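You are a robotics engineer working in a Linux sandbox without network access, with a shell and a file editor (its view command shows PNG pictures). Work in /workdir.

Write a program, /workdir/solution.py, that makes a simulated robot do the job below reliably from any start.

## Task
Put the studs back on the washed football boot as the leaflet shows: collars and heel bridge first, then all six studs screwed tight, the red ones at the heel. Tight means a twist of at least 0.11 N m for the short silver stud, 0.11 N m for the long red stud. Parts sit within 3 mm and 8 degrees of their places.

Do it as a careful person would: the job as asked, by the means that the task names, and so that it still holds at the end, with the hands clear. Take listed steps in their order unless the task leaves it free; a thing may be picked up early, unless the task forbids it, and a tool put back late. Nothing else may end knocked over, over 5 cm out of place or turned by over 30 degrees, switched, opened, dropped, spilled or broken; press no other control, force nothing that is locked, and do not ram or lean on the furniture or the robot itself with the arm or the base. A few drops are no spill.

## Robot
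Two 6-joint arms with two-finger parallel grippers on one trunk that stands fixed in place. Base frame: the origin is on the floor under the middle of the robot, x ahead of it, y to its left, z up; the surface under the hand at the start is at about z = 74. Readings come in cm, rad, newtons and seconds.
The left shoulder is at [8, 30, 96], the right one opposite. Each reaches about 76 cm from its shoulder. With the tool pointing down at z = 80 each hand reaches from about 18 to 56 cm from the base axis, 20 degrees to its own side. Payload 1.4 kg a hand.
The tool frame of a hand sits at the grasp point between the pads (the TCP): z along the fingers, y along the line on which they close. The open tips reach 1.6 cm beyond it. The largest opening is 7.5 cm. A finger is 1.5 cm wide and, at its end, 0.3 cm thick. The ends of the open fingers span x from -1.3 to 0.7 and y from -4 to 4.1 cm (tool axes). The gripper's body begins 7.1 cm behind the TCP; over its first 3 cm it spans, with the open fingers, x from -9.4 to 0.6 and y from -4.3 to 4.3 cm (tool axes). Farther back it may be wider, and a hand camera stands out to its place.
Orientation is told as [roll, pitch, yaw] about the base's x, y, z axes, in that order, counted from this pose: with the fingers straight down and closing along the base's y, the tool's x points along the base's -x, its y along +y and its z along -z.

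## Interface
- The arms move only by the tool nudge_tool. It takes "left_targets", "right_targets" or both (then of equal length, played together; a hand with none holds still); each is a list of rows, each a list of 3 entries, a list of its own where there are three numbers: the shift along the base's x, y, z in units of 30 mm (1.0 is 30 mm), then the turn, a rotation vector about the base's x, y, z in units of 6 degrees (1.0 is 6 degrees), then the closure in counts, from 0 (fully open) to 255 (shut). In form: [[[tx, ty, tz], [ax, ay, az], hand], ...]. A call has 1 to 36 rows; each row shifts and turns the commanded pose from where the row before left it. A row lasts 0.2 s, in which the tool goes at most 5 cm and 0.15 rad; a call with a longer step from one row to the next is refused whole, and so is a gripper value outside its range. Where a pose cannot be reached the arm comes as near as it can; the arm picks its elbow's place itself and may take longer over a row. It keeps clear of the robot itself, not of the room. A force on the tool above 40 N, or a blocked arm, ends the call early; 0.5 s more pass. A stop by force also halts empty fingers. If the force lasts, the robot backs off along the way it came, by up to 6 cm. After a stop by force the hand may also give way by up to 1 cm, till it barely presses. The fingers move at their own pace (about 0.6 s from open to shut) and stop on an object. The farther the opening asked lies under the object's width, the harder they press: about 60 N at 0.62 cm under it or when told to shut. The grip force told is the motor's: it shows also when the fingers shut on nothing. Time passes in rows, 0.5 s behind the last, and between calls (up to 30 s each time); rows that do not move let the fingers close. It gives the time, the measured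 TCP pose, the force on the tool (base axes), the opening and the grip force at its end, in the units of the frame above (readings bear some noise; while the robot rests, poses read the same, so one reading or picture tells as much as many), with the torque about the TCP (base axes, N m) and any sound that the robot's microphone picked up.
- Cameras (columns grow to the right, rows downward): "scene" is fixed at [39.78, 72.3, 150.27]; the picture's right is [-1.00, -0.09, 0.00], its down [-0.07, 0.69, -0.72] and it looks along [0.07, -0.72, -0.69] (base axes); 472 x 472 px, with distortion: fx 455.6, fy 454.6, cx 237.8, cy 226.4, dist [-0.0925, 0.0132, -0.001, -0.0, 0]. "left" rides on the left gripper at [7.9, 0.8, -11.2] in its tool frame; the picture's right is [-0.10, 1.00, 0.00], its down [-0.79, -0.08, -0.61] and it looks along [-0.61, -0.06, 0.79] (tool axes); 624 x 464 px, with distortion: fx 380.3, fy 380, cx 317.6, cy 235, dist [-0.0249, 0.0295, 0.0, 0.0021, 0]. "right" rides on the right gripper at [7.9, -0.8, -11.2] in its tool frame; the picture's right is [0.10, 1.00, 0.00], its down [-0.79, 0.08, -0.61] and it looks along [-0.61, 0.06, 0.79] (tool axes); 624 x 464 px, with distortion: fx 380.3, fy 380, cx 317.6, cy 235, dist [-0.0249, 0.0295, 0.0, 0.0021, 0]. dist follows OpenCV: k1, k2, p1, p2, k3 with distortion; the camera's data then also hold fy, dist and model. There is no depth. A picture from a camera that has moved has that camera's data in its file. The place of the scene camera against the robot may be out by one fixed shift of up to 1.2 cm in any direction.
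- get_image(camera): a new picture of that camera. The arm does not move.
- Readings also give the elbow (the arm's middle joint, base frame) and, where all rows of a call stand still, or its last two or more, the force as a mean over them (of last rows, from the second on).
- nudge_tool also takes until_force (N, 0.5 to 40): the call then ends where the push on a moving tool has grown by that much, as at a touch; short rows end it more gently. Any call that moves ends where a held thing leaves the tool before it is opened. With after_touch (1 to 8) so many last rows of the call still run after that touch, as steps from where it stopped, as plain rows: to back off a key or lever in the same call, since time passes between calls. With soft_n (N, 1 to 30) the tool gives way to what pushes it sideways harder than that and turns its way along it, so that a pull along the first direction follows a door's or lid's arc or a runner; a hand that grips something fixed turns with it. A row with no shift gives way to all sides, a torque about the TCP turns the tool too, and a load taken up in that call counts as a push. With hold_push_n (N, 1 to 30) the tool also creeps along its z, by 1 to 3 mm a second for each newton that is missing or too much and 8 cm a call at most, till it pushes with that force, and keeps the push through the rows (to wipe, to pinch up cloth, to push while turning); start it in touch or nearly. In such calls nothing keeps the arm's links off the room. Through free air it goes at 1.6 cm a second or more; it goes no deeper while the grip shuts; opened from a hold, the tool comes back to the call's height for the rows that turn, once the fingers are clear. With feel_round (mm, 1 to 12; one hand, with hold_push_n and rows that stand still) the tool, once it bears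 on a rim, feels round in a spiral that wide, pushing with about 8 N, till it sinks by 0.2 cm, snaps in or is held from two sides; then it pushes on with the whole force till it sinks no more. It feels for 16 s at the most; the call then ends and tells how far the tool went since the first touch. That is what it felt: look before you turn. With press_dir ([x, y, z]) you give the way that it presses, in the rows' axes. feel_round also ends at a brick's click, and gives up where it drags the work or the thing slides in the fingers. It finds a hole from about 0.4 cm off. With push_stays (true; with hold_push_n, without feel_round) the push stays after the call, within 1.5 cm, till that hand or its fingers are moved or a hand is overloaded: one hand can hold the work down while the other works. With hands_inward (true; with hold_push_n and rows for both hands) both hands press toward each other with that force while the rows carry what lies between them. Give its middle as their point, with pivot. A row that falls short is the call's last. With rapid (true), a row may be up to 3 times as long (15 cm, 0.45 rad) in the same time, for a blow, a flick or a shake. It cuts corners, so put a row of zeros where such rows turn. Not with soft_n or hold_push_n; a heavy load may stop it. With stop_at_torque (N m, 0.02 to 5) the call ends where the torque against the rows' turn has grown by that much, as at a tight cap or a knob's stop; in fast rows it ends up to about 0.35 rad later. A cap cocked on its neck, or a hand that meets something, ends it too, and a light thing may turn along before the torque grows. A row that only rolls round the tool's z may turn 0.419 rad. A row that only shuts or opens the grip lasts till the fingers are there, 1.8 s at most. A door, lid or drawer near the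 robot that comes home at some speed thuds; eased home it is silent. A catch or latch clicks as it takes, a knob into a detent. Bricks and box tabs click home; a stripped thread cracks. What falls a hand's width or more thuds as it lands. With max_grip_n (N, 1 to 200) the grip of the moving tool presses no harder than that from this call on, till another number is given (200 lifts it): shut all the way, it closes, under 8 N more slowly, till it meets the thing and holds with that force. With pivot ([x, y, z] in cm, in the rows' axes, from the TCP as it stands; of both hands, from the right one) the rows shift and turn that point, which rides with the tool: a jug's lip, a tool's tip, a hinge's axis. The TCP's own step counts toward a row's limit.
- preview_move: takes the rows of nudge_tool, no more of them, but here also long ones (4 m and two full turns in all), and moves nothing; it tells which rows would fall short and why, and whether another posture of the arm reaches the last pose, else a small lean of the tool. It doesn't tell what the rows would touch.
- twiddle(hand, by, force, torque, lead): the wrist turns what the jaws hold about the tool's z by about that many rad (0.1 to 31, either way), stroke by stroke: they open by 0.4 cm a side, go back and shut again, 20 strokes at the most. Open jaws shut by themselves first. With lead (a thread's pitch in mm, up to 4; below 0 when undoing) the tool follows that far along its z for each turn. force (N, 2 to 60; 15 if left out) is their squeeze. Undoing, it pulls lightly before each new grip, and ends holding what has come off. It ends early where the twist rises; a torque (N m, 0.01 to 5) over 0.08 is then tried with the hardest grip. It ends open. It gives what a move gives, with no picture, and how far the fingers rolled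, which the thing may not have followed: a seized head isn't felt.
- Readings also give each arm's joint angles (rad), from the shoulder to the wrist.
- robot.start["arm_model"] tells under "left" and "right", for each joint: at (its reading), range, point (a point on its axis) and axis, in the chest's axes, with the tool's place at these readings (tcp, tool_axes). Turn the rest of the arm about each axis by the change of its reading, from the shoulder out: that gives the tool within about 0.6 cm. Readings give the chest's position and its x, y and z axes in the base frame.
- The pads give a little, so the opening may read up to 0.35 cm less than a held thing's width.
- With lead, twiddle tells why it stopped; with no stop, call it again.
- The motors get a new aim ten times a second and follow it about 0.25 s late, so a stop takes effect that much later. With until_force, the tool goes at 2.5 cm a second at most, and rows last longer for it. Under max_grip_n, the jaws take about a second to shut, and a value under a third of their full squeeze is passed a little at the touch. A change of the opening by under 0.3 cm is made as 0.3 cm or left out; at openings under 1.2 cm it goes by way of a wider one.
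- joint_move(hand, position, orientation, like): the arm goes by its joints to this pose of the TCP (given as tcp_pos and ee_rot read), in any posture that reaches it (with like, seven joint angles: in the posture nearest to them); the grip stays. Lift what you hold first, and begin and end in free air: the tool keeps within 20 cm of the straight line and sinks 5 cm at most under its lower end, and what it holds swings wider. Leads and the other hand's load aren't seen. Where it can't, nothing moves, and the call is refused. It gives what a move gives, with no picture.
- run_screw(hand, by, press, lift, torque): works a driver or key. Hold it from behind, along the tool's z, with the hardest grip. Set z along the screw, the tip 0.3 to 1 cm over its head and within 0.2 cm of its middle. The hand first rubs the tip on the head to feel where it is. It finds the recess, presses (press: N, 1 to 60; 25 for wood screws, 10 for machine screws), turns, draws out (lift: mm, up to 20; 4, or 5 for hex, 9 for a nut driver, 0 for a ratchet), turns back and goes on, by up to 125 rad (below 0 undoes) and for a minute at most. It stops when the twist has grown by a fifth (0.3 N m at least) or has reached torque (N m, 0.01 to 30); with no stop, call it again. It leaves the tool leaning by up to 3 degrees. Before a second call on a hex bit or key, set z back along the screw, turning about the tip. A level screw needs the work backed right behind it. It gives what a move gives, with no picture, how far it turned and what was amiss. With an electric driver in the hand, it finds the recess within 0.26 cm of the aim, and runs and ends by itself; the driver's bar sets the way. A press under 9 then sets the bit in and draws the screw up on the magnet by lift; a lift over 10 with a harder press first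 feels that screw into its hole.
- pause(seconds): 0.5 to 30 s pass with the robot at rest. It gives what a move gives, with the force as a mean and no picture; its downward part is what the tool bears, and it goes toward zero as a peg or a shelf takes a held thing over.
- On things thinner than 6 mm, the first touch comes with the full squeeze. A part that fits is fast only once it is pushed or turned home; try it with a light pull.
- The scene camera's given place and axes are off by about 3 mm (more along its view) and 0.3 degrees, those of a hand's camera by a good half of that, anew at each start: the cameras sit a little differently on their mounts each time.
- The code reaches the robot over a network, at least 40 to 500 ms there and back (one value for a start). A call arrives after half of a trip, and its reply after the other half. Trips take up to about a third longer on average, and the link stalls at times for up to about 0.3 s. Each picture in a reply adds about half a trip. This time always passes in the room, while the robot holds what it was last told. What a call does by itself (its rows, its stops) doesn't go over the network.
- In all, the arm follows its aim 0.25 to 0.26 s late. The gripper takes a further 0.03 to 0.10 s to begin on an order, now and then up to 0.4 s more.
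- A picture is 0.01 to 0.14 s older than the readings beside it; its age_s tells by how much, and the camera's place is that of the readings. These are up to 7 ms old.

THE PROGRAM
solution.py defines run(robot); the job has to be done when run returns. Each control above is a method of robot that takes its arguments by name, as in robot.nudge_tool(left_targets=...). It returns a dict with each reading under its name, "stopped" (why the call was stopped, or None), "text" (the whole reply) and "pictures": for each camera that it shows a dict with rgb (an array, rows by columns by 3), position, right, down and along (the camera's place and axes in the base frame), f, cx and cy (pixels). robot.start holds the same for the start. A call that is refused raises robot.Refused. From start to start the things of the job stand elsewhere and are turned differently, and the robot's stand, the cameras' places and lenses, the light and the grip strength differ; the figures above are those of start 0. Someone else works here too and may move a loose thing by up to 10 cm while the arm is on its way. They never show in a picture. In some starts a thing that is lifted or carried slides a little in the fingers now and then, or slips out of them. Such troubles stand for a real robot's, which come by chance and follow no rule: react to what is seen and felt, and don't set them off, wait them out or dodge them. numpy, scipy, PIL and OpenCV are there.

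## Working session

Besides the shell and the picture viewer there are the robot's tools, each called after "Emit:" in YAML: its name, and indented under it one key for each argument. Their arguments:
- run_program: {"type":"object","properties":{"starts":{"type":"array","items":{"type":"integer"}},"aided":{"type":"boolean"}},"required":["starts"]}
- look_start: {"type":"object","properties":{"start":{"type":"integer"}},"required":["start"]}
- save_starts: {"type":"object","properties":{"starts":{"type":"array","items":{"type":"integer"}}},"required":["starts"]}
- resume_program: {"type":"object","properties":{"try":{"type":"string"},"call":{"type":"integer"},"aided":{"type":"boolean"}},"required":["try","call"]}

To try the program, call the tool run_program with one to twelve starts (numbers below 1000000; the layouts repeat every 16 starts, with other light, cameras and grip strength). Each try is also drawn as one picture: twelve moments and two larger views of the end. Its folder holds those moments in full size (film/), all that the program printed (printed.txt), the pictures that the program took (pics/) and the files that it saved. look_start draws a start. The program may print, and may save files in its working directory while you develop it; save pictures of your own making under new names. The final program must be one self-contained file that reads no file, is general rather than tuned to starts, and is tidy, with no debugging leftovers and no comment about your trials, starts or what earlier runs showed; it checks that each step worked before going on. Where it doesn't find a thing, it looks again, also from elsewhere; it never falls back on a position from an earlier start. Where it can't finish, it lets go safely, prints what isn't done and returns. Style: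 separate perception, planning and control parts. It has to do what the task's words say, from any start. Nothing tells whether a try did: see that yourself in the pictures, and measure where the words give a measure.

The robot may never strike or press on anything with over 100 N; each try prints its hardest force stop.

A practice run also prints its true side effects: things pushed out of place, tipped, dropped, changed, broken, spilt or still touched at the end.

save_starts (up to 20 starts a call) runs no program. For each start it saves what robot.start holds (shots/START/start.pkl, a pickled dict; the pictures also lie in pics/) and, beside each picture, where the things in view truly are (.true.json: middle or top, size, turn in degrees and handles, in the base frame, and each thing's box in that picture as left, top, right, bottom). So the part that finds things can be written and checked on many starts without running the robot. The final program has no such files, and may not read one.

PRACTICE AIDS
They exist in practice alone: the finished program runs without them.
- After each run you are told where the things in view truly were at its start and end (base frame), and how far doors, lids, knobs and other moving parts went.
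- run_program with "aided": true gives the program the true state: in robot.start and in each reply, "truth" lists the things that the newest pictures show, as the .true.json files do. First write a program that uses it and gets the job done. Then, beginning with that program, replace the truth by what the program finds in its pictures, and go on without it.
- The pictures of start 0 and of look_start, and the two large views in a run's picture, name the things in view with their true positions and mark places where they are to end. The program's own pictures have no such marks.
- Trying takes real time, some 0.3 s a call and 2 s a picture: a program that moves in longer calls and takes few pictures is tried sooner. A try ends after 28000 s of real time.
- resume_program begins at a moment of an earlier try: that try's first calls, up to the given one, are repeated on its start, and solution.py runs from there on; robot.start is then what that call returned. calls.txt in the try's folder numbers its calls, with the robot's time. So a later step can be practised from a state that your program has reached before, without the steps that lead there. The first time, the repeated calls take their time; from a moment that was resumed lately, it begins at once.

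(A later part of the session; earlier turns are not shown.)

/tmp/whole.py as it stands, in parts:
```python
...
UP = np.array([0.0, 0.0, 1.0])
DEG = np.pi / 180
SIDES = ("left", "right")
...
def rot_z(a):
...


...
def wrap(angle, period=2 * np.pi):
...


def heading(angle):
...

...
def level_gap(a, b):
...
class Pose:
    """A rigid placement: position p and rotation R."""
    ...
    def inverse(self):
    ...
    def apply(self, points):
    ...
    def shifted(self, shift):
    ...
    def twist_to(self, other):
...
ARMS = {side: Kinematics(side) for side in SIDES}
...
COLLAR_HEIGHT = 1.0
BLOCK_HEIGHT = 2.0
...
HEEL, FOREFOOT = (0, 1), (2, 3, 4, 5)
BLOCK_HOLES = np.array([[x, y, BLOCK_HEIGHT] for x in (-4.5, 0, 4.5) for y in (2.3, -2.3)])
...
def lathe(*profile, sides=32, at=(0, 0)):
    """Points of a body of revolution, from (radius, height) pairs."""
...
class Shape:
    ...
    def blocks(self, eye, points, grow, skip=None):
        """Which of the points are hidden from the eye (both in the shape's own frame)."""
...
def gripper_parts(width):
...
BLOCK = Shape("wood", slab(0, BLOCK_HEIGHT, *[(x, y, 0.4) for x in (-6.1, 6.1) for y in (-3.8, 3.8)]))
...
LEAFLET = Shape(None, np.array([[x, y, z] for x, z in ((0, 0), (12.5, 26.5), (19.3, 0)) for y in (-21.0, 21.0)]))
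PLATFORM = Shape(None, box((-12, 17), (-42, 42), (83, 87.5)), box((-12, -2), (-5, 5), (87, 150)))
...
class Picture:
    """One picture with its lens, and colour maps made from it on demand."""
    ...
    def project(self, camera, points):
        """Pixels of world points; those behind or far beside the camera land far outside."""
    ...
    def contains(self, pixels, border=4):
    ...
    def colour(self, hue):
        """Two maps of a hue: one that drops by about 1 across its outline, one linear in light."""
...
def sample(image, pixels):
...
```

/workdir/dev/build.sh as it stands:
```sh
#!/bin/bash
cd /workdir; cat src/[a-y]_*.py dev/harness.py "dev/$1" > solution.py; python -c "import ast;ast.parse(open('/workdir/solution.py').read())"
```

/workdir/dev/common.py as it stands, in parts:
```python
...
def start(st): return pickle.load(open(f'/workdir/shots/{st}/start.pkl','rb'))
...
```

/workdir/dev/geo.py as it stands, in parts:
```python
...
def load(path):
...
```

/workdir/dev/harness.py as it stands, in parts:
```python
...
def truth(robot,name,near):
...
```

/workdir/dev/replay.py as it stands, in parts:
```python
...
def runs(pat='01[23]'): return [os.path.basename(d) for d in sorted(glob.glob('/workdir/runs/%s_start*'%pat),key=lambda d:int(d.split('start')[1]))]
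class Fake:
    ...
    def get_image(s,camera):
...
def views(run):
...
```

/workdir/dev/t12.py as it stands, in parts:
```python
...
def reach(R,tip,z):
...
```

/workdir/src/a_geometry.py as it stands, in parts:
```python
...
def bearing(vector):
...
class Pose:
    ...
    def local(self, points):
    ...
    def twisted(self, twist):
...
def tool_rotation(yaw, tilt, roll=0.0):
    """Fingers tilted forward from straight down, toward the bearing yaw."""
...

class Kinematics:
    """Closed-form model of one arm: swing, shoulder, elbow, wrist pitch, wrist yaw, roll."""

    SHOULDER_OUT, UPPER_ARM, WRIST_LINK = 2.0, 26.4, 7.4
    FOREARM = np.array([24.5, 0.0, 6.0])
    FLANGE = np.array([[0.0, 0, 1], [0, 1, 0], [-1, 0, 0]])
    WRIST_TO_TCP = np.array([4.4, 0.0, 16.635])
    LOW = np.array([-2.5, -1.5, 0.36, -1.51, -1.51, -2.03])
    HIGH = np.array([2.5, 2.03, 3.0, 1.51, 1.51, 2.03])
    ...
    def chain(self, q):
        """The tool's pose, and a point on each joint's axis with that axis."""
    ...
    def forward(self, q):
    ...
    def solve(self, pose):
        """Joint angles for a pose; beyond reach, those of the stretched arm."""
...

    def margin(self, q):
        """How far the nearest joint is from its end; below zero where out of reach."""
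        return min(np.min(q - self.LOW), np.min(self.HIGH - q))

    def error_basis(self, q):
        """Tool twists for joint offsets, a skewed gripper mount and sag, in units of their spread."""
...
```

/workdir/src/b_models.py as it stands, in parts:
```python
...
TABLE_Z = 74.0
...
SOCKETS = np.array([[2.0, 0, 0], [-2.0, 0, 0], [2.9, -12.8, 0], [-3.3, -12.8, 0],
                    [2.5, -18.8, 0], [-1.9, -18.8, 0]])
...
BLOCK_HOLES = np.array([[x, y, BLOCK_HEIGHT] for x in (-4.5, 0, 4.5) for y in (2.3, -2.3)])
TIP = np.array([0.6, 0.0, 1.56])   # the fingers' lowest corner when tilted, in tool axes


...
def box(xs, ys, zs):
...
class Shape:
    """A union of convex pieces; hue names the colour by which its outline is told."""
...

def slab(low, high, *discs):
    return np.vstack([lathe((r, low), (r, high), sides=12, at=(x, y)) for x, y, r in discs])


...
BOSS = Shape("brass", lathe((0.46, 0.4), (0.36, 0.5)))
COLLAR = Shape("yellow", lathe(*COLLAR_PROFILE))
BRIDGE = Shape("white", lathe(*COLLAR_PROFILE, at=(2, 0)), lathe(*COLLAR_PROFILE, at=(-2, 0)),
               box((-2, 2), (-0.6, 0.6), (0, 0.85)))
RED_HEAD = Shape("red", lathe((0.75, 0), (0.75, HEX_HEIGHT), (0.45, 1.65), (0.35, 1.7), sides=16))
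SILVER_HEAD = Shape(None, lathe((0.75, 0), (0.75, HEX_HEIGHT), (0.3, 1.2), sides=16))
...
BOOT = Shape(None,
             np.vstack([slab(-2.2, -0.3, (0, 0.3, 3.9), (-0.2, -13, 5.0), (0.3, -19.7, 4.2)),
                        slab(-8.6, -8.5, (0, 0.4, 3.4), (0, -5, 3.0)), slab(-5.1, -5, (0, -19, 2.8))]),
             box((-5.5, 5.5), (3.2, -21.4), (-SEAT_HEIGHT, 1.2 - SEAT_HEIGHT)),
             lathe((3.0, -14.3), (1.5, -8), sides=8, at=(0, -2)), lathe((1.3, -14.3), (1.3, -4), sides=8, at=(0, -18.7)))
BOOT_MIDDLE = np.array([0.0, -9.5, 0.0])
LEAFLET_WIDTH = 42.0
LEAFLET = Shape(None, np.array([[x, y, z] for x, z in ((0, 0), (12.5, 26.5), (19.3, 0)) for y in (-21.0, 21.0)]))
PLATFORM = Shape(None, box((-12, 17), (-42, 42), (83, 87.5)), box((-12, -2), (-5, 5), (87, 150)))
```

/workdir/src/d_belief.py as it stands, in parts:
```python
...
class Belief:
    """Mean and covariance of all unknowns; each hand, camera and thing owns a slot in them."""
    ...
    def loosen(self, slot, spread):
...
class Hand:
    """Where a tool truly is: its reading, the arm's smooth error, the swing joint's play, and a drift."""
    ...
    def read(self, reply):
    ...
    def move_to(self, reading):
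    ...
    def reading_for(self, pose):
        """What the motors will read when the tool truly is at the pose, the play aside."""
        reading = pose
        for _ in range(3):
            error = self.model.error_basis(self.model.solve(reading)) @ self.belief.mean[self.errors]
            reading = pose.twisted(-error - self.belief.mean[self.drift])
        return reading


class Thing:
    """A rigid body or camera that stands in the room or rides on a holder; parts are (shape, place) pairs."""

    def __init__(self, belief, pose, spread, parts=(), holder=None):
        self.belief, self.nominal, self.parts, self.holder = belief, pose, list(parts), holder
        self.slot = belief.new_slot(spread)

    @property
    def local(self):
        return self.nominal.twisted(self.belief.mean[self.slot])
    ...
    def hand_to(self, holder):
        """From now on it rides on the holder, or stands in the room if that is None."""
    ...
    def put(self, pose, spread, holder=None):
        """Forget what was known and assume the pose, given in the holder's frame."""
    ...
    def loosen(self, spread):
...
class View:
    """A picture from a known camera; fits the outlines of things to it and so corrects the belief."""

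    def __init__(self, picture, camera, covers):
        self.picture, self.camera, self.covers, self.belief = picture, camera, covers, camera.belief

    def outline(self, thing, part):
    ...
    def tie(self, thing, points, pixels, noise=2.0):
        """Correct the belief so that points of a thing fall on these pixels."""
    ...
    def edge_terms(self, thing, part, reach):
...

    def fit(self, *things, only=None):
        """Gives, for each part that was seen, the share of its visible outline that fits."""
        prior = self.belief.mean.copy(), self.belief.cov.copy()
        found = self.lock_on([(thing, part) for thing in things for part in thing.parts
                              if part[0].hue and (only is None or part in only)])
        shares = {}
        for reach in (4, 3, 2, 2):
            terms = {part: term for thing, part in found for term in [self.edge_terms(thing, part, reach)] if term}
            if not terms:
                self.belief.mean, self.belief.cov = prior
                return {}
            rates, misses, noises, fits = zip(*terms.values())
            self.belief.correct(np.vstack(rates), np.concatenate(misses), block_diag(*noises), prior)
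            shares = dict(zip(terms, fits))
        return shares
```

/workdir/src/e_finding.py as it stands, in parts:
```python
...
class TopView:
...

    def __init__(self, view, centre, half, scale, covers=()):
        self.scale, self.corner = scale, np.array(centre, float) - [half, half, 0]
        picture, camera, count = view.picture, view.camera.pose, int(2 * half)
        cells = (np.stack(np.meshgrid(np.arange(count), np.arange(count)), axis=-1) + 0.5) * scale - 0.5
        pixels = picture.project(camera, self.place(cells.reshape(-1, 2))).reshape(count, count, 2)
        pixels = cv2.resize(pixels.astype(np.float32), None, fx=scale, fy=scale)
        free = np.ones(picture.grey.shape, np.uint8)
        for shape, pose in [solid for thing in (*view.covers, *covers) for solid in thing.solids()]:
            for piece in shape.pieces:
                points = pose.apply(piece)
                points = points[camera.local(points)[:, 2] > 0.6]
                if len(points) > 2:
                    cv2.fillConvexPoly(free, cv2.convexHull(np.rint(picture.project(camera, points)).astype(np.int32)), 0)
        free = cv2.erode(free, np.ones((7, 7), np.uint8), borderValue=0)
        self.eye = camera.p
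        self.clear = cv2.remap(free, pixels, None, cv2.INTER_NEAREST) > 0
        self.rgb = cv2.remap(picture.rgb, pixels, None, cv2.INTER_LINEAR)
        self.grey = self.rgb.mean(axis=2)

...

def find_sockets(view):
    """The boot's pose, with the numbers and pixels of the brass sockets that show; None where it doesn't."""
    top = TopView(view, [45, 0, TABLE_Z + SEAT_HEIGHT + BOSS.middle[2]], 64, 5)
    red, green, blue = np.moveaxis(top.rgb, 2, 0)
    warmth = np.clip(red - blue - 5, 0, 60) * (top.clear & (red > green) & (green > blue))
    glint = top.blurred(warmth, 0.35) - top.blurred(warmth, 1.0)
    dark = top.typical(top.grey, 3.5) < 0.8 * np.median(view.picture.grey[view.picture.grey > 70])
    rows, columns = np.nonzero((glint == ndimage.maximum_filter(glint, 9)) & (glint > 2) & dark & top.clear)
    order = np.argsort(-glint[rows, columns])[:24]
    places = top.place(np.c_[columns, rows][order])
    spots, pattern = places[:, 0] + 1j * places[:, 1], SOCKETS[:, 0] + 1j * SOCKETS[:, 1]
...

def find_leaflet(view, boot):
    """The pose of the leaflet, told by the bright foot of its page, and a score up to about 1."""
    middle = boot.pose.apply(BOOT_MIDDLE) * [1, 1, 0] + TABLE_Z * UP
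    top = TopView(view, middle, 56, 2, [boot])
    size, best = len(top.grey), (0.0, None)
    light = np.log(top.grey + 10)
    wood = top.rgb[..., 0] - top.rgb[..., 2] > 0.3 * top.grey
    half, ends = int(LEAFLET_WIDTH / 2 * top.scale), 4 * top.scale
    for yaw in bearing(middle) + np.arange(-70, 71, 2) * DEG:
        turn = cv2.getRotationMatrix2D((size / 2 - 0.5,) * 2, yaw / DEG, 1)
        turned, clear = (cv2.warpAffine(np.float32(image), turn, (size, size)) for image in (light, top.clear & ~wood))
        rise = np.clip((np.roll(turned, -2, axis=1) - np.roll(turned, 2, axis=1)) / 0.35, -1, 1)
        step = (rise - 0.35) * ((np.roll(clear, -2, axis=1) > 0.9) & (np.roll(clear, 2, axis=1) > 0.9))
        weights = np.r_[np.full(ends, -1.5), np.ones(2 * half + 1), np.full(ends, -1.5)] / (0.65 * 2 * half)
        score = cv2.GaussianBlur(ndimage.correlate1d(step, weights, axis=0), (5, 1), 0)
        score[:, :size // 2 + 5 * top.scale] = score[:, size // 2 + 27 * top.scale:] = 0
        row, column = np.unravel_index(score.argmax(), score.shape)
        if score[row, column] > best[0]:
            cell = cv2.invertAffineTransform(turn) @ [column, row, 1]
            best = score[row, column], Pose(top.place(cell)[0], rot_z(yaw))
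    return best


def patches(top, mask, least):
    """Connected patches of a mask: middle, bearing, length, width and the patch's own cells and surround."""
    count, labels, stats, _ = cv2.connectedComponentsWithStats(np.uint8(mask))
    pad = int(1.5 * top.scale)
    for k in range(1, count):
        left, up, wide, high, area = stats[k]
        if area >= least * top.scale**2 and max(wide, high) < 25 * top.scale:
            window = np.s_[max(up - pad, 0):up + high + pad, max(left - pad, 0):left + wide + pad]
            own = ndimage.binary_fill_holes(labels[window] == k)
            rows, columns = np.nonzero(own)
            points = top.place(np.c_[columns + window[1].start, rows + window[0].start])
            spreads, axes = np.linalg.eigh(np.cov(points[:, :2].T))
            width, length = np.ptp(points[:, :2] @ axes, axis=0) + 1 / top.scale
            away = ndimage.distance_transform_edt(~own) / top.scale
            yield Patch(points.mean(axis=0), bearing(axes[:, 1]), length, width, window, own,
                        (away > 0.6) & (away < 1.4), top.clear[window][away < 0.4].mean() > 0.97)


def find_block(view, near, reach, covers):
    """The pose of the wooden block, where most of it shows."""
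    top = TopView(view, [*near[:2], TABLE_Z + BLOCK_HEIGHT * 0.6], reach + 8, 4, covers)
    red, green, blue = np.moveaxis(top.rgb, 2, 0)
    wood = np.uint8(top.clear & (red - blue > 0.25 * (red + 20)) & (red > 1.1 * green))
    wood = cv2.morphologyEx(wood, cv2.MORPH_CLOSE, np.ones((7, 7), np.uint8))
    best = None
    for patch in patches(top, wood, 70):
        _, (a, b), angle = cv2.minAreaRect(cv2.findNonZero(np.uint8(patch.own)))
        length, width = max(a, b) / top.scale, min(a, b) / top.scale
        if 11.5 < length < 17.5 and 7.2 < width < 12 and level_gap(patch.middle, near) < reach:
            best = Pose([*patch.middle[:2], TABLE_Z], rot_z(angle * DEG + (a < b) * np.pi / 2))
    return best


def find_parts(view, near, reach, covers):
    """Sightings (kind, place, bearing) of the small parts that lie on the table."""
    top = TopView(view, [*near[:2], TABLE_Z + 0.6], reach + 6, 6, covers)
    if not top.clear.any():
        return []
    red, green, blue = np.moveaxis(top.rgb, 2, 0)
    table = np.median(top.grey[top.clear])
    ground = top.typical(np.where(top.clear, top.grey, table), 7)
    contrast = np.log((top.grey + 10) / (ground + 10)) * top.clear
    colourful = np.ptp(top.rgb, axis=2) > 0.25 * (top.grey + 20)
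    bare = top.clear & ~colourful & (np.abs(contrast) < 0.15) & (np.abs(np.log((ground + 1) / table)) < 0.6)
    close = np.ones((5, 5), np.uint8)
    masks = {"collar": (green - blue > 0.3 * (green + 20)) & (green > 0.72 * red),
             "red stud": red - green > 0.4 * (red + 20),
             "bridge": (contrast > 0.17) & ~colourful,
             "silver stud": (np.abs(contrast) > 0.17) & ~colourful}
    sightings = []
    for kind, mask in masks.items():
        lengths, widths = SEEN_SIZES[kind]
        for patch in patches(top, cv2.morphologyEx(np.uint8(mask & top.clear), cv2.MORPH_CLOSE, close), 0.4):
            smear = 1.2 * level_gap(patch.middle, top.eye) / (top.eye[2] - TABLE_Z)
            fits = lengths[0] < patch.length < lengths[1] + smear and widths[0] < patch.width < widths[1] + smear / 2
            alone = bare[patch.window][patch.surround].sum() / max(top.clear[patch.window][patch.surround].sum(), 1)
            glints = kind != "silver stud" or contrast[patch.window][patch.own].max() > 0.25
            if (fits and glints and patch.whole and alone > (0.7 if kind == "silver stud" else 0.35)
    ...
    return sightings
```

View /workdir/pics/leaf_rect.png

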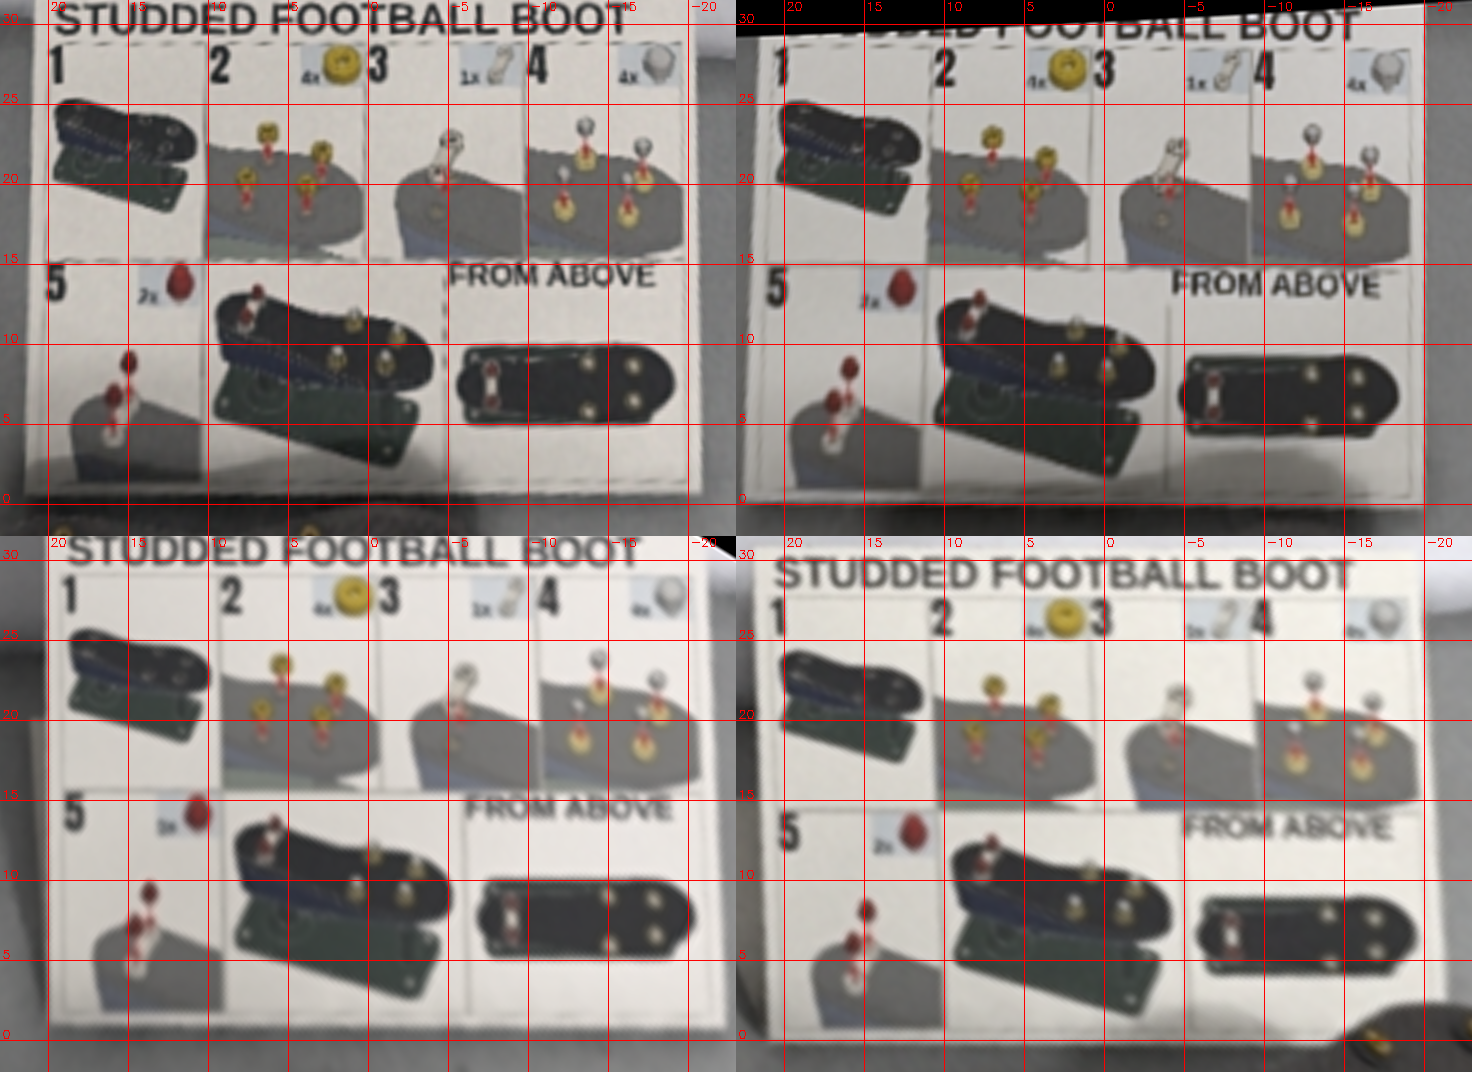

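```bash
cd /workdir; cat > dev/t18.py <<'E'
from replay import *
from scipy.optimize import minimize
T=np.ones((320,420),np.float32)
def poly(p,v): cv2.fillPoly(T,[np.int32([[(21-y)*10,(31.7-s)*10] for y,s in p])],v)
poly([(19.3,24.4),(11,23),(10.5,21),(12,17.5),(19.3,19.8)],.2); poly([(9.8,21.7),(3,20.8),(0.2,18),(1,14.5),(9.8,14.5)],.5)
poly([(-2,19),(-4,20),(-9.7,18.5),(-9.7,14.5),(-3,14.5)],.5); poly([(-10.3,21.3),(-17,20.5),(-20,17.5),(-20,14.5),(-10.3,14.5)],.5)
poly([(18.3,4.8),(16,6.2),(10,4.3),(10,0.7),(17.7,0.7)],.5); poly([(9,12.3),(-2,10.3),(-4.4,7),(-2,1.6),(9.3,4.5)],.2)
poly([(-6,9.3),(-17.5,9.3),(-19.4,7),(-17.5,4.4),(-6,4.4)],.2); poly([(19.3,30.7),(-16.5,30.7),(-16.5,28.5),(19.3,28.5)],.6)
T=cv2.resize(T,(84,64),interpolation=cv2.INTER_AREA); T=cv2.GaussianBlur(T,(0,0),1)
y,s=np.meshgrid(21-(np.arange(84)+.5)/2,(31.7-(np.arange(64)+.5)/2)/31.7)
D=[]
for run in runs():
    f,rig,c,v=list(views(run))[-1]
    t=[t for t in f.truth.values() if t['name']=='leaflet']
    if t and run[9:] not in('1','12'): D.append((run,t[0],v))
def rect(v,t,x,dep,hi):
    P=Pose([t['centre'][0]+x[0],t['centre'][1]+x[1],74],rot_z((t['yaw']+90+x[2])*DEG))@Pose([-9.65,0,0])
    px=v.picture.project(v.camera.pose,P.apply(np.c_[s.ravel()*dep,y.ravel(),s.ravel()*hi])); return sample(v.picture.grey,px),v.picture.contains(px)
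def cost(x,v,t,dep,hi):
    g,m=rect(v,t,x,dep,hi); return -np.corrcoef(g[m],T.ravel()[m])[0,1]
out=[]
for run,t,v in D:
    r=minimize(lambda x:cost(x[:3],v,t,x[3],x[4]),[0,0,0,17,26.5],method='Powell'); r=minimize(lambda x:cost(x[:3],v,t,x[3],x[4]),r.x,method='Nelder-Mead'); print(run,r.x,r.fun)
    g,m=rect(v,t,r.x[:3],*r.x[3:]); out.append(np.where(m,g/np.percentile(g[m],85),np.nan).reshape(64,84))
M=np.nanmedian(out,axis=0); B=cv2.resize(np.float32(M),(21,16),interpolation=cv2.INTER_AREA)
for r in B: print('"'+''.join(str(int(np.clip(round(9*x),0,9))) for x in r)+'",')
E
cd dev; python t18.py
```

```text
012_start2 [ 0.87  0.48 -0.29 14.59 26.82] -0.7985873971486981
012_start4 [-0.12 -0.65 -0.16 14.07 27.38] -0.9001744069565926
012_start6 [ 0.23  0.56 -0.8  14.37 27.07] -0.8810094322277927
012_start7 [ 0.17 -0.39 -0.42 15.16 26.11] -0.8389599123624871
013_start8 [ 0.84 -1.39 -0.49 15.19 26.32] -0.8729870030717647
013_start11 [ 0.82  0.78 -0.47 12.89 29.61] -0.8835403092511799
013_start13 [-0.75 -0.94  0.05 15.62 25.99] -0.8758655844320343
013_start14 [ 1.02 -0.57  0.03 13.48 29.06] -0.8842493154554357
013_start15 [ 0.31  1.04 -0.58 13.32 29.44] -0.8167861225350861
"878777788777788788899",
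"878777788778888878899",
"799997898568998789978",
"868999999999999999999",
"722348979999989998999",
"733336555699879866679",
"865346444477555655557",
"899986444477455555556",
"888887666788655666568",
"689858779999988788889",
"899887333557999999999",
"888888322323575555469",
"887788323323653222227",
"865567433333874334459",
"754446876434889999999",
"765556777777778888888",
```

```bash
cd /workdir; cp -r src /tmp/src_ctx3; python - <<'E'
import re
p='src/a_geometry.py'; s=open(p).read()
s=s.replace('''    def margin(self, q):
        """How far the nearest joint is from its end; below zero where out of reach."""
        return min(np.min(q - self.LOW), np.min(self.HIGH - q))
''','''    def ease(self, q):
        """1 or more well inside the joints' ranges and the reach, below 0 outside."""
        bend = q[2] - np.arctan2(self.FOREARM[2], self.FOREARM[0])
        spare = (self.UPPER_ARM + np.linalg.norm(self.FOREARM)) * (1 - np.cos(bend / 2))
        return min(np.min(q - self.LOW) / 0.2, np.min(self.HIGH - q) / 0.2, (spare - 0.2) / 2)

    def links(self, q):
        """Spheres (x, y, z, radius) that fill the arm from the shoulder to the wrist."""
        _, points, axes = self.chain(q)
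        centres = np.vstack([np.linspace(points[1], points[2], 6), np.linspace(points[2], points[3], 7)[1:],
                             points[4], points[4] + 4.5 * axes[4]])
        return np.c_[centres, [4.0] * 12 + [3.4] * 2]
''')
s=s.replace('''class Kinematics:''','''def pinch(point, yaw, tilt):
    """The tool's pose with the fingers' ends on both sides of a point and no lower than it."""
    R = tool_rotation(yaw, tilt)
    corners = np.array([[0.6, 0, 1.56], [-0.37, 0, 1.56]]) @ R.T
    middle = R @ [0.11 + 0.37 * np.clip(tilt / (30 * DEG), -0.25, 1), 0, 1.56]
    return Pose(np.array(point, float) - [middle[0], middle[1], corners[:, 2].min()], R)


class Kinematics:''')
open(p,'w').write(s)

p='src/b_models.py'; s=open(p).read()
s=s.replace('''TIP = np.array([0.6, 0.0, 1.56])   # the fingers' lowest corner when tilted, in tool axes
''','''FINGER_END = np.array([0.3, 0.0, 1.56])
''')
s=s.replace('''def slab(low''','''def hand_spheres(width):
    """Spheres (x, y, z, radius) in tool axes that fill fingers, palm, wrist and camera."""
    finger = np.array([[0.1, 0.15, 1.0, 0.3], [-0.4, 0.3, -0.3, 0.7], [-0.5, 0.8, -2.5, 1.0], [-3.0, 0.8, -2.6, 1.0],
                       [-0.7, 1.3, -5.6, 1.3], [-4.0, 1.3, -5.6, 1.3], [-7.2, 1.3, -6.0, 1.3]]) + [0, width / 2, 0, 0]
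    body = [[x, y, -8.5, 2.0] for x in (-7.4, -4.4, -1.4) for y in (-2.8, 2.8)] + [[-4.4, 0, -12.5, 3.2]]
    camera = [[2.0, 0, -12.5, 0.8], [5.0, 0, -12.5, 0.8], [8.5, 0.8, -12.0, 1.4], [8.5, -0.8, -12.0, 1.4]]
    return np.vstack([finger, finger * [1, -1, 1, 1], body, camera])


def slab(low''')
i=s.index('LEAFLET_WIDTH = 42.0'); j=s.index('PLATFORM = ')
s=s[:i]+'''LEAFLET = Shape(None, np.array([[x, y, z] for x, z in ((0, 0), (15.3, 26.5), (19.3, 0)) for y in (-21.0, 21.0)]))
PAGE_SHADES = np.array([[int(shade) for shade in row] for row in """
    878777788777788788899  878777788778888878899  799997898568998789978  868999999999999999999
    722348979999989998999  733336555699879866679  865346444477555655557  899986444477455555556
    888887666788655666568  689858779999988788889  899887333557999999999  888888322323575555469
    887788323323653222227  865567433333874334459  754446876434889999999  765556777777778888888
    """.split()], float).ravel()
PAGE_POINTS = np.array([[15.3 * up, y, 26.5 * up] for up in np.arange(15.5, 0, -1) / 16 for y in range(20, -21, -2)])
'''+s[j:]
s+='''SHAPES = {"collar": COLLAR, "bridge": BRIDGE, "silver stud": SILVER_HEAD, "red stud": RED_HEAD}
'''
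open(p,'w').write(s)

p='src/d_belief.py'; s=open(p).read()
s=s.replace('''            reading = pose.twisted(-error - self.belief.mean[self.drift])
        return reading
''','''            reading = pose.twisted(-error - self.belief.mean[self.drift])
        return reading

    def joints_for(self, pose):
        return self.model.solve(self.reading_for(pose))

    def pose_at(self, q):
        return self.model.forward(q).twisted(self.model.error_basis(q) @ self.belief.mean[self.errors])

    def body(self, q, spheres):
        """The arm's spheres at these joint readings, after those that are given in tool axes."""
        return np.vstack([np.c_[self.pose_at(q).apply(spheres[:, :3]), spheres[:, 3]], self.model.links(q)])
''')
s=s.replace('''    def __init__(self, picture, camera, covers):
        self.picture, self.camera, self.covers, self.belief = picture, camera, covers, camera.belief
''','''    def __init__(self, picture, camera, covers, spheres=()):
        self.picture, self.camera, self.belief = picture, camera, camera.belief
        self.covers, self.spheres = list(covers), spheres

    def free(self, covers):
        """A mask of the pixels that show neither the robot nor any of these things."""
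        picture, camera = self.picture, self.camera.pose
        free = np.ones(picture.grey.shape, np.uint8)
        for shape, pose in [solid for thing in covers for solid in thing.solids()]:
            for piece in shape.pieces:
                points = pose.apply(piece)
                points = points[camera.local(points)[:, 2] > 0.6]
                if len(points) > 2:
                    cv2.fillConvexPoly(free, cv2.convexHull(np.int32(np.rint(picture.project(camera, points)))), 0)
        for *centre, radius in self.spheres:
            depth = camera.local(centre)[2]
            if depth > 2 * radius:
                pixel = np.rint(picture.project(camera, centre)[0])
                cv2.circle(free, (int(pixel[0]), int(pixel[1])), int(picture.focal[0] * (radius + 1.5) / depth), 0, -1)
        return cv2.erode(free, np.ones((7, 7), np.uint8), borderValue=0)
''')
open(p,'w').write(s)

p='src/e_finding.py'; s=open(p).read()
i=s.index('        free = np.ones(picture.grey.shape, np.uint8)'); j=s.index('        self.eye = camera.p')
s=s[:i]+s[j:]
s=s.replace("cv2.remap(free, pixels","cv2.remap(view.free(covers), pixels").replace("def __init__(self, view, centre, half, scale, covers=()):","def __init__(self, view, centre, half, scale, covers):")
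s=s.replace("def find_sockets(view):","def find_sockets(view, covers):").replace("BOSS.middle[2]], 64, 5)","BOSS.middle[2]], 64, 5, covers)")
i=s.index('def find_leaflet'); j=s.index('def patches')
s=s[:i]+'''def find_leaflet(view, near, covers):
    """The pose of the leaflet that stands behind a point, told by its print, and a score up to 1."""
    picture, camera, free = view.picture, view.camera.pose, view.free(covers)
    blur = 0.7 * picture.focal[0] / (np.linalg.norm(camera.p - near) + 20)
    light = cv2.GaussianBlur(picture.grey * free, (0, 0), blur) / (cv2.GaussianBlur(np.float32(free), (0, 0), blur) + 1e-3)

    def poses(guesses):
        return [Pose([*near[:2], TABLE_Z], rot_z(yaw)) @ Pose([behind, aside, 0]) for yaw, behind, aside in guesses]

    def scores(guesses):
        pixels = picture.project(camera, np.vstack([pose.apply(PAGE_POINTS) for pose in poses(guesses)]))
        u, v = np.rint(np.clip(pixels, 0, picture.size - 1)).astype(int).T.reshape(2, len(guesses), -1)
        seen = free[v, u].astype(float)
        count = seen.sum(axis=1, keepdims=True) + 1e-6
        a, b = ((x - np.sum(x * seen, axis=1, keepdims=True) / count) * seen for x in (light[v, u], PAGE_SHADES))
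        likeness = np.sum(a * b, axis=1) / np.sqrt(np.sum(a * a, axis=1) * np.sum(b * b, axis=1) + 1e-6)
        return likeness * np.minimum(count[:, 0] / 170, 1)

    step = np.array([5 * DEG, 2.0, 2.0])
    guesses = box(bearing(near) + step[0] * np.arange(-9, 10), np.arange(6, 31, 2), np.arange(-24, 25, 2))
    for _ in range(4):
        step = step / 2
        best = guesses[np.argsort(-scores(guesses))[:4]]
        guesses = (best[:, None] + box(*[(-1, 0, 1)] * 3) * step).reshape(-1, 3)
    return poses(best)[0], scores(best)[0]


'''+s[j:]
open(p,'w').write(s)
E
cat > dev/t19.py <<'E'
from replay import *
for run in runs(*sys.argv[1:]):
    boot=None; out=[]; V=[]
    for k,(f,rig,c,v) in enumerate(views(run)):
        v.spheres=np.vstack([A.hand.body(A.hand.q,hand_spheres(A.hand.width)) for A in rig.arms.values() if A.side!=c])
        r=find_sockets(v,v.covers)
        if r:
            if boot is None: boot=Thing(rig.belief,r[0],[5,5,.3,0,0,.2],[(BOSS,Pose(p)) for p in SOCKETS]+[(BOOT,Pose())])
            v.tie(boot,SOCKETS[r[1]]+BOSS.middle,r[2]); sh=v.fit(boot)
        class Fz:
            def __init__(s,t): s.pose=t.pose; s.belief=t.belief; s.S=t.solids()
            def solids(s): return s.S
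        V.append((k,c,View(v.picture,Fz(v.camera),[Fz(x) for x in v.covers],v.spheres)))
    if not boot: print(run,'NO BOOT'); continue
    t=time.time(); L=[(find_leaflet(v,boot.pose.apply(BOOT_MIDDLE),v.covers+[boot]),k,c) for k,c,v in V]; t=time.time()-t
    print(run[9:],'%.1fs'%t,' '.join('%d%s:%.2f(%.0f,%.0f,%.0f)'%(k,c[0],s,*p.apply([9.65,0,0])[:2],bearing(p.R[:,0])/DEG-90) for (p,s),k,c in L if s>.5),[(t['centre'][:2],t['yaw']) for t in f.truth.values() if t['name']=='leaflet'])
E
cd dev; python t19.py
```

```text
0 4.3s 0s:0.97(82,-9,-104) 9r:0.57(81,-10,-110) 11s:0.98(82,-9,-105) []
1 4.2s 0s:0.74(77,-3,-66) []
2 4.2s 0s:0.94(72,-2,-86) 11s:0.95(72,-3,-86) [([72.0, -2.7], -86.0)]
3 4.2s 0s:0.98(78,-29,-89) 11s:0.98(79,-29,-89) []
4 4.1s 0s:0.98(78,-8,-86) 9r:0.53(78,-8,-87) 11s:0.99(78,-8,-86) [([77.8, -7.2], -86.0)]
5 4.1s 0s:0.98(81,-1,-86) 11s:0.98(81,-1,-87) []
6 4.2s 0s:0.93(57,59,-42) 5l:0.67(58,60,-44) 6l:0.84(58,59,-40) 11s:0.98(58,59,-43) [([56.7, 59.0], -42.0)]
7 4.4s 0s:0.95(74,-11,-101) 11s:0.98(74,-11,-100) [([74.2, -10.6], -100.0)]
8 4.3s 0s:0.97(78,-11,-95) 11s:0.98(78,-11,-95) [([78.1, -9.7], -95.0)]
9 4.5s 0s:0.98(83,2,-96) 11s:0.98(83,2,-96) []
10 4.2s 0s:0.98(84,4,-81) 5l:0.57(84,6,-62) 11s:0.98(84,4,-81) []
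11 4.3s 0s:0.97(75,-5,-96) 11s:0.98(75,-5,-96) [([75.0, -5.9], -96.0)]
12 4.7s 0s:0.97(80,-5,-85) 11s:0.86(81,-5,-84) []
13 4.1s 0s:0.94(79,-13,-106) 11s:0.98(79,-13,-106) [([79.8, -12.8], -107.0)]
14 4.2s 0s:0.98(81,10,-92) 5l:0.51(86,9,-88) 11s:0.98(81,10,-92) [([80.5, 10.3], -93.0)]
15 4.1s 0s:0.93(71,13,-92) 5l:0.61(71,12,-91) 11s:0.92(72,12,-91) [([71.6, 11.6], -91.0)]
```

```bash
cd /workdir; cat > src/f_room.py <<'E'

# =============================================================================
# Perception: what stands where
# =============================================================================

class Part(Thing):
    """A collar, bridge or stud; its holder is a hand, the block, the boot, or None on the table."""

    def __init__(self, belief, kind, pose, spread, holder=None):
        super().__init__(belief, pose, spread, [(SHAPES[kind], Pose())], holder)
        self.kind = kind

    @property
    def middle(self):
        return self.pose.apply(SHAPES[self.kind].middle)


class Room:
    """All that has been found so far."""

    def __init__(self, belief):
        self.belief = belief
        self.platform = Thing(belief, Pose(), np.zeros(6), [(PLATFORM, Pose())])
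        self.boot = self.leaflet = self.block = None
        self.leaflet_score, self.parts, self.oriented = 0.0, [], set()

    def furniture(self):
        return [thing for thing in (self.platform, self.boot, self.leaflet, self.block) if thing]

    def held_by(self, holder):
        return [part for part in self.parts if part.holder is holder]

    def loose(self, kind):
        return [part for part in self.parts if part.kind == kind and part.holder in (None, self.block)]

    def forget(self, part):
        self.parts = [other for other in self.parts if other is not part]

    def study(self, view):
        """Take in whatever a wide view shows."""
        self.spot_boot(view)
        if self.boot:
            self.spot_leaflet(view)
            self.spot_block(view)
            self.spot_parts(view)

    def spot_boot(self, view):
        """Find the boot by its sockets, or, once a camera has done so, follow their outlines."""
        if view.camera in self.oriented:
            return self.fit_boot(view)
        found = find_sockets(view, view.covers)
        if not found:
            return {}
        pose, numbers, pixels = found
        boot = self.boot or Thing(self.belief, pose, [5, 5, 0.2, 0, 0, 0.2],
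                                  [(BOSS, Pose(socket)) for socket in SOCKETS] + [(BOOT, Pose())])
        prior = self.belief.mean.copy(), self.belief.cov.copy()
        view.tie(boot, SOCKETS[numbers] + BOSS.middle, pixels)
        shares = view.fit(boot)
        if sum(share > 0.5 for share in shares.values()) < 3:
            self.belief.mean, self.belief.cov = prior
            return {}
        self.boot = boot
        self.oriented.add(view.camera)
        return shares

    def fit_boot(self, view, *others):
        return view.fit(self.boot, *self.held_by(self.boot), *others)

    def spot_leaflet(self, view):
        if self.leaflet_score < 0.9 or view.camera.holder is None:
            covers = [thing for thing in view.covers if thing is not self.leaflet]
            pose, score = find_leaflet(view, self.boot.pose.apply(BOOT_MIDDLE), covers + [self.boot])
            if score > np.clip(self.leaflet_score, 0.7, 0.9):
                self.leaflet, self.leaflet_score = Thing(self.belief, pose, np.zeros(6), [(LEAFLET, Pose())]), score

    def spot_block(self, view):
        covers = [thing for thing in (*view.covers, *self.furniture())
                  if thing is not self.block and thing not in self.held_by(self.block or self)]
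        pose = find_block(view, self.boot.pose.apply(BOOT_MIDDLE), 50, covers)
        if pose and (not self.block or level_gap(pose.p, self.block.pose.p) > 2.5
                     or abs(wrap(bearing(pose.R[:, 0]) - bearing(self.block.pose.R[:, 0]), np.pi)) > 0.25):
            block = Thing(self.belief, pose, [1, 1, 0, 0, 0, 0.12], [(BLOCK, Pose())])
            old = [self.block, *self.held_by(self.block)] if self.block else []
            view.covers = [thing for thing in view.covers if thing not in old]
            self.parts, self.block = [part for part in self.parts if part not in old], block
        if pose and view.fit(self.block):
            self.read_holes(view)

    def read_holes(self, view):
        """Note which kind of stud stands in each of the block's holes."""
        free = view.free([thing for thing in view.covers if thing is not self.block and thing.holder is not self.block])
        for hole in BLOCK_HOLES:
            kind = stud_at(view, free, self.block.pose.apply(hole))
            known = [part for part in self.held_by(self.block) if level_gap(part.local.p, hole) < 1]
            if kind and [part.kind for part in known] != [kind]:
                self.parts = [part for part in self.parts if part not in known]
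                if kind in SHAPES:
                    self.parts.append(Part(self.belief, kind, Pose(hole), [0.03] * 3 + [0] * 3, self.block))

    def spot_parts(self, view):
        """Note the parts that lie on the table; gives those that this view shows."""
        covers = [thing for thing in (*view.covers, *self.furniture()) if not isinstance(thing, Part) or thing.holder]
        seen = []
        for sighting in find_parts(view, self.boot.pose.apply(BOOT_MIDDLE), 56, covers):
            known = [part for part in self.held_by(None) if part.kind == sighting.kind and part not in seen
                     and level_gap(part.pose.p, sighting.place) < 3.5]
            part = min(known, key=lambda part: level_gap(part.pose.p, sighting.place), default=None)
            pose = Pose(sighting.place, rot_z(sighting.bearing))
            spread = [0.6, 0.6, 0, 0, 0, 0.15 * (sighting.kind != "collar")]
            if part:
                part.put(pose, spread)
            else:
                part = Part(self.belief, sighting.kind, pose, spread)
                self.parts.append(part)
            seen.append(part)
        return seen
E
python - <<'E'
p='/workdir/src/e_finding.py'; s=open(p).read()
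s=s.replace('''def find_parts(''','''def stud_at(view, free, hole):
    """What stands in a hole of the block: a kind of stud or "nothing"; None where the view doesn't tell."""
    pixels = view.picture.project(view.camera.pose, hole + lathe((0.25, 0.7), (0.25, 0.9), (0.1, 1.0), sides=6))
    if sample(free, pixels).min() < 1:
        return None
    red, wood = (sample(view.picture.colour(hue)[0], pixels).mean() for hue in ("red", "wood"))
    return "red stud" if red > 0.5 else "nothing" if wood > 0.8 else "silver stud"


def find_parts(''')
s=s.replace('''                    and level_gap(patch.middle, near) < reach
                    and all''','''                    and level_gap(patch.middle, near) < reach and smear < 2.6
                    and all''')
open(p,'w').write(s)
E
cat > src/g_planning.py <<'E'

# =============================================================================
# Planning: grips, viewpoints and routes
# =============================================================================

Grip = namedtuple("Grip", "tool width merit")        # the tool's pose in the frame of the part
Transfer = namedtuple("Transfer", "score arm part grip goal")
TIP_LIFT = 0.25
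OPEN_BY = 1.7
HEX_WIDTH = 1.4


def upright(pose):
    return pose.R[2, 2] > 0.9


def grips_for(kind, pose):
    """The ways to take a part that rests like this."""
    if kind == "collar":
        spots = [((0, 0), 0, 2.1, 0.0)]
    elif kind == "bridge":
        spots = [((0, 0), 0, 1.2, 0.0), ((0, 0), 90, 5.6, -0.4)]
        spots += [((-2, 0), yaw, 2.1, -0.3) for yaw in (0, -15, 15, -30, 30)]
    else:
        spots = [((0, 0), 0, HEX_WIDTH, 0.0)]
    return [Grip(pinch([*spot, TIP_LIFT], yaw * DEG, tilt * DEG), width, merit - 0.004 * abs(tilt - 33))
            for spot, yaw, width, merit in spots for tilt in (15, 25, 33, 40, 45, 50, 53)]


def like_poses(kind, pose):
    """The poses in which a part looks as it does in this one."""
    turns = np.arange(0, 360, 180 if kind == "bridge" else 10) * DEG
    return [Pose(pose.p, pose.R @ rot_z(turn)) for turn in turns]


def load_spheres(part):
    xs = (-2, 0, 2) if part.kind == "bridge" else (0,)
    return np.c_[part.local.apply([[x, 0, 0.3] for x in xs]), np.full(len(xs), 1.2)]


def off_radial(arm, pose):
    """The angle by which the hand is turned from the arm's own direction."""
    return wrap(bearing(pose.R[:, 1]) - np.pi / 2 - bearing(pose.p - arm.model.base))


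class Planner:
    """Plans for the room as it is believed to be now; the ignored things are no obstacles."""

    def __init__(self, room, *ignored):
        self.room = room
        things = room.furniture() + [part for part in room.parts if not isinstance(part.holder, Hand)]
        self.solids = [solid for thing in things if thing not in ignored for solid in thing.solids()]

    def gaps(self, spheres):
        """Each sphere's distance from the nearest obstacle."""
        flat = spheres.reshape(-1, 4)
        gaps = flat[:, 2] - TABLE_Z
        for shape, pose in self.solids:
            local = pose.local(flat[:, :3])
            near = np.linalg.norm(local - shape.middle, axis=1) < shape.radius + 4 + flat[:, 3]
            if near.any():
                gaps[near] = np.minimum(gaps[near], shape.distance(local[near]))
        return (gaps - flat[:, 3]).reshape(spheres.shape[:-1])

    def comfort(self, arm, pose, width, room=0.0):
        """1 where the arm takes the pose with ease and keeps clear, below 0 where it can't."""
        if arm.model.ease(arm.model.solve(pose)) < -0.4:
            return -1.0
        q = arm.hand.joints_for(pose)
        ease = arm.model.ease(q)
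        if ease <= 0:
            return ease
        spheres = arm.hand.body(q, hand_spheres(width))
        wanted = np.minimum(0.35 + 0.08 * np.linalg.norm(spheres[:, :3] - pose.apply(FINGER_END), axis=1), 2.5)
        return min(1.0, ease, np.min((self.gaps(spheres) - room) / wanted))

    def stance(self, arm, kind, pose, grip):
        """The best of the tool's poses with this grip on a part at this pose, and its score."""
        best = (-1.0, None)
        for tool in sorted((like @ grip.tool for like in like_poses(kind, pose)), key=lambda t: abs(off_radial(arm, t))):
            cost = 0.1 * abs(off_radial(arm, tool))
            if 1 - cost <= best[0]:
                break
            comfort = self.comfort(arm, tool, grip.width + OPEN_BY)
            if comfort > 0 and comfort - cost > best[0]:
                best = (comfort - cost, tool)
        return best

    def transfer(self, arms, part, start, goal, least=0.0):
        """The best way to bring a part from one pose to another with one grip, or None."""
        best = None
        for arm, grip in itertools.product(arms, sorted(grips_for(part.kind, start), key=lambda grip: -grip.merit)):
            score = 1.0
            for pose in (start, goal):
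                if score + grip.merit > (best.score if best else -1) and score > least:
                    score = min(score, self.stance(arm, part.kind, pose, grip)[0])
            if score > least and score + grip.merit > (best.score if best else -1):
                best = Transfer(score + grip.merit, arm, part, grip, goal)
        return best

    def free_spots(self, kind, rest):
        """Poses on the open table in front of the boot, for a part that rests as given."""
        boot = self.room.boot.pose
        for x, y in itertools.product((-15, -21), (-9, 3, -21, 15)):
            place = boot.apply([x, y, 0]) * [1, 1, 0] + rest.p * UP
            if self.gaps(np.array([[*place[:2], TABLE_Z + 9, 0], [*place[:2], TABLE_Z + 5, 0]])).min() > 4.9:
                for turn in np.arange(0, 180, 30) if kind == "bridge" else (0,):
                    yield Pose(place, rot_z(turn * DEG) @ rest.R)

    def detour(self, arms, part, goal):
        """A first transfer to a spot on the table from which a second one reaches the goal, or None."""
        best = (0.0, None)
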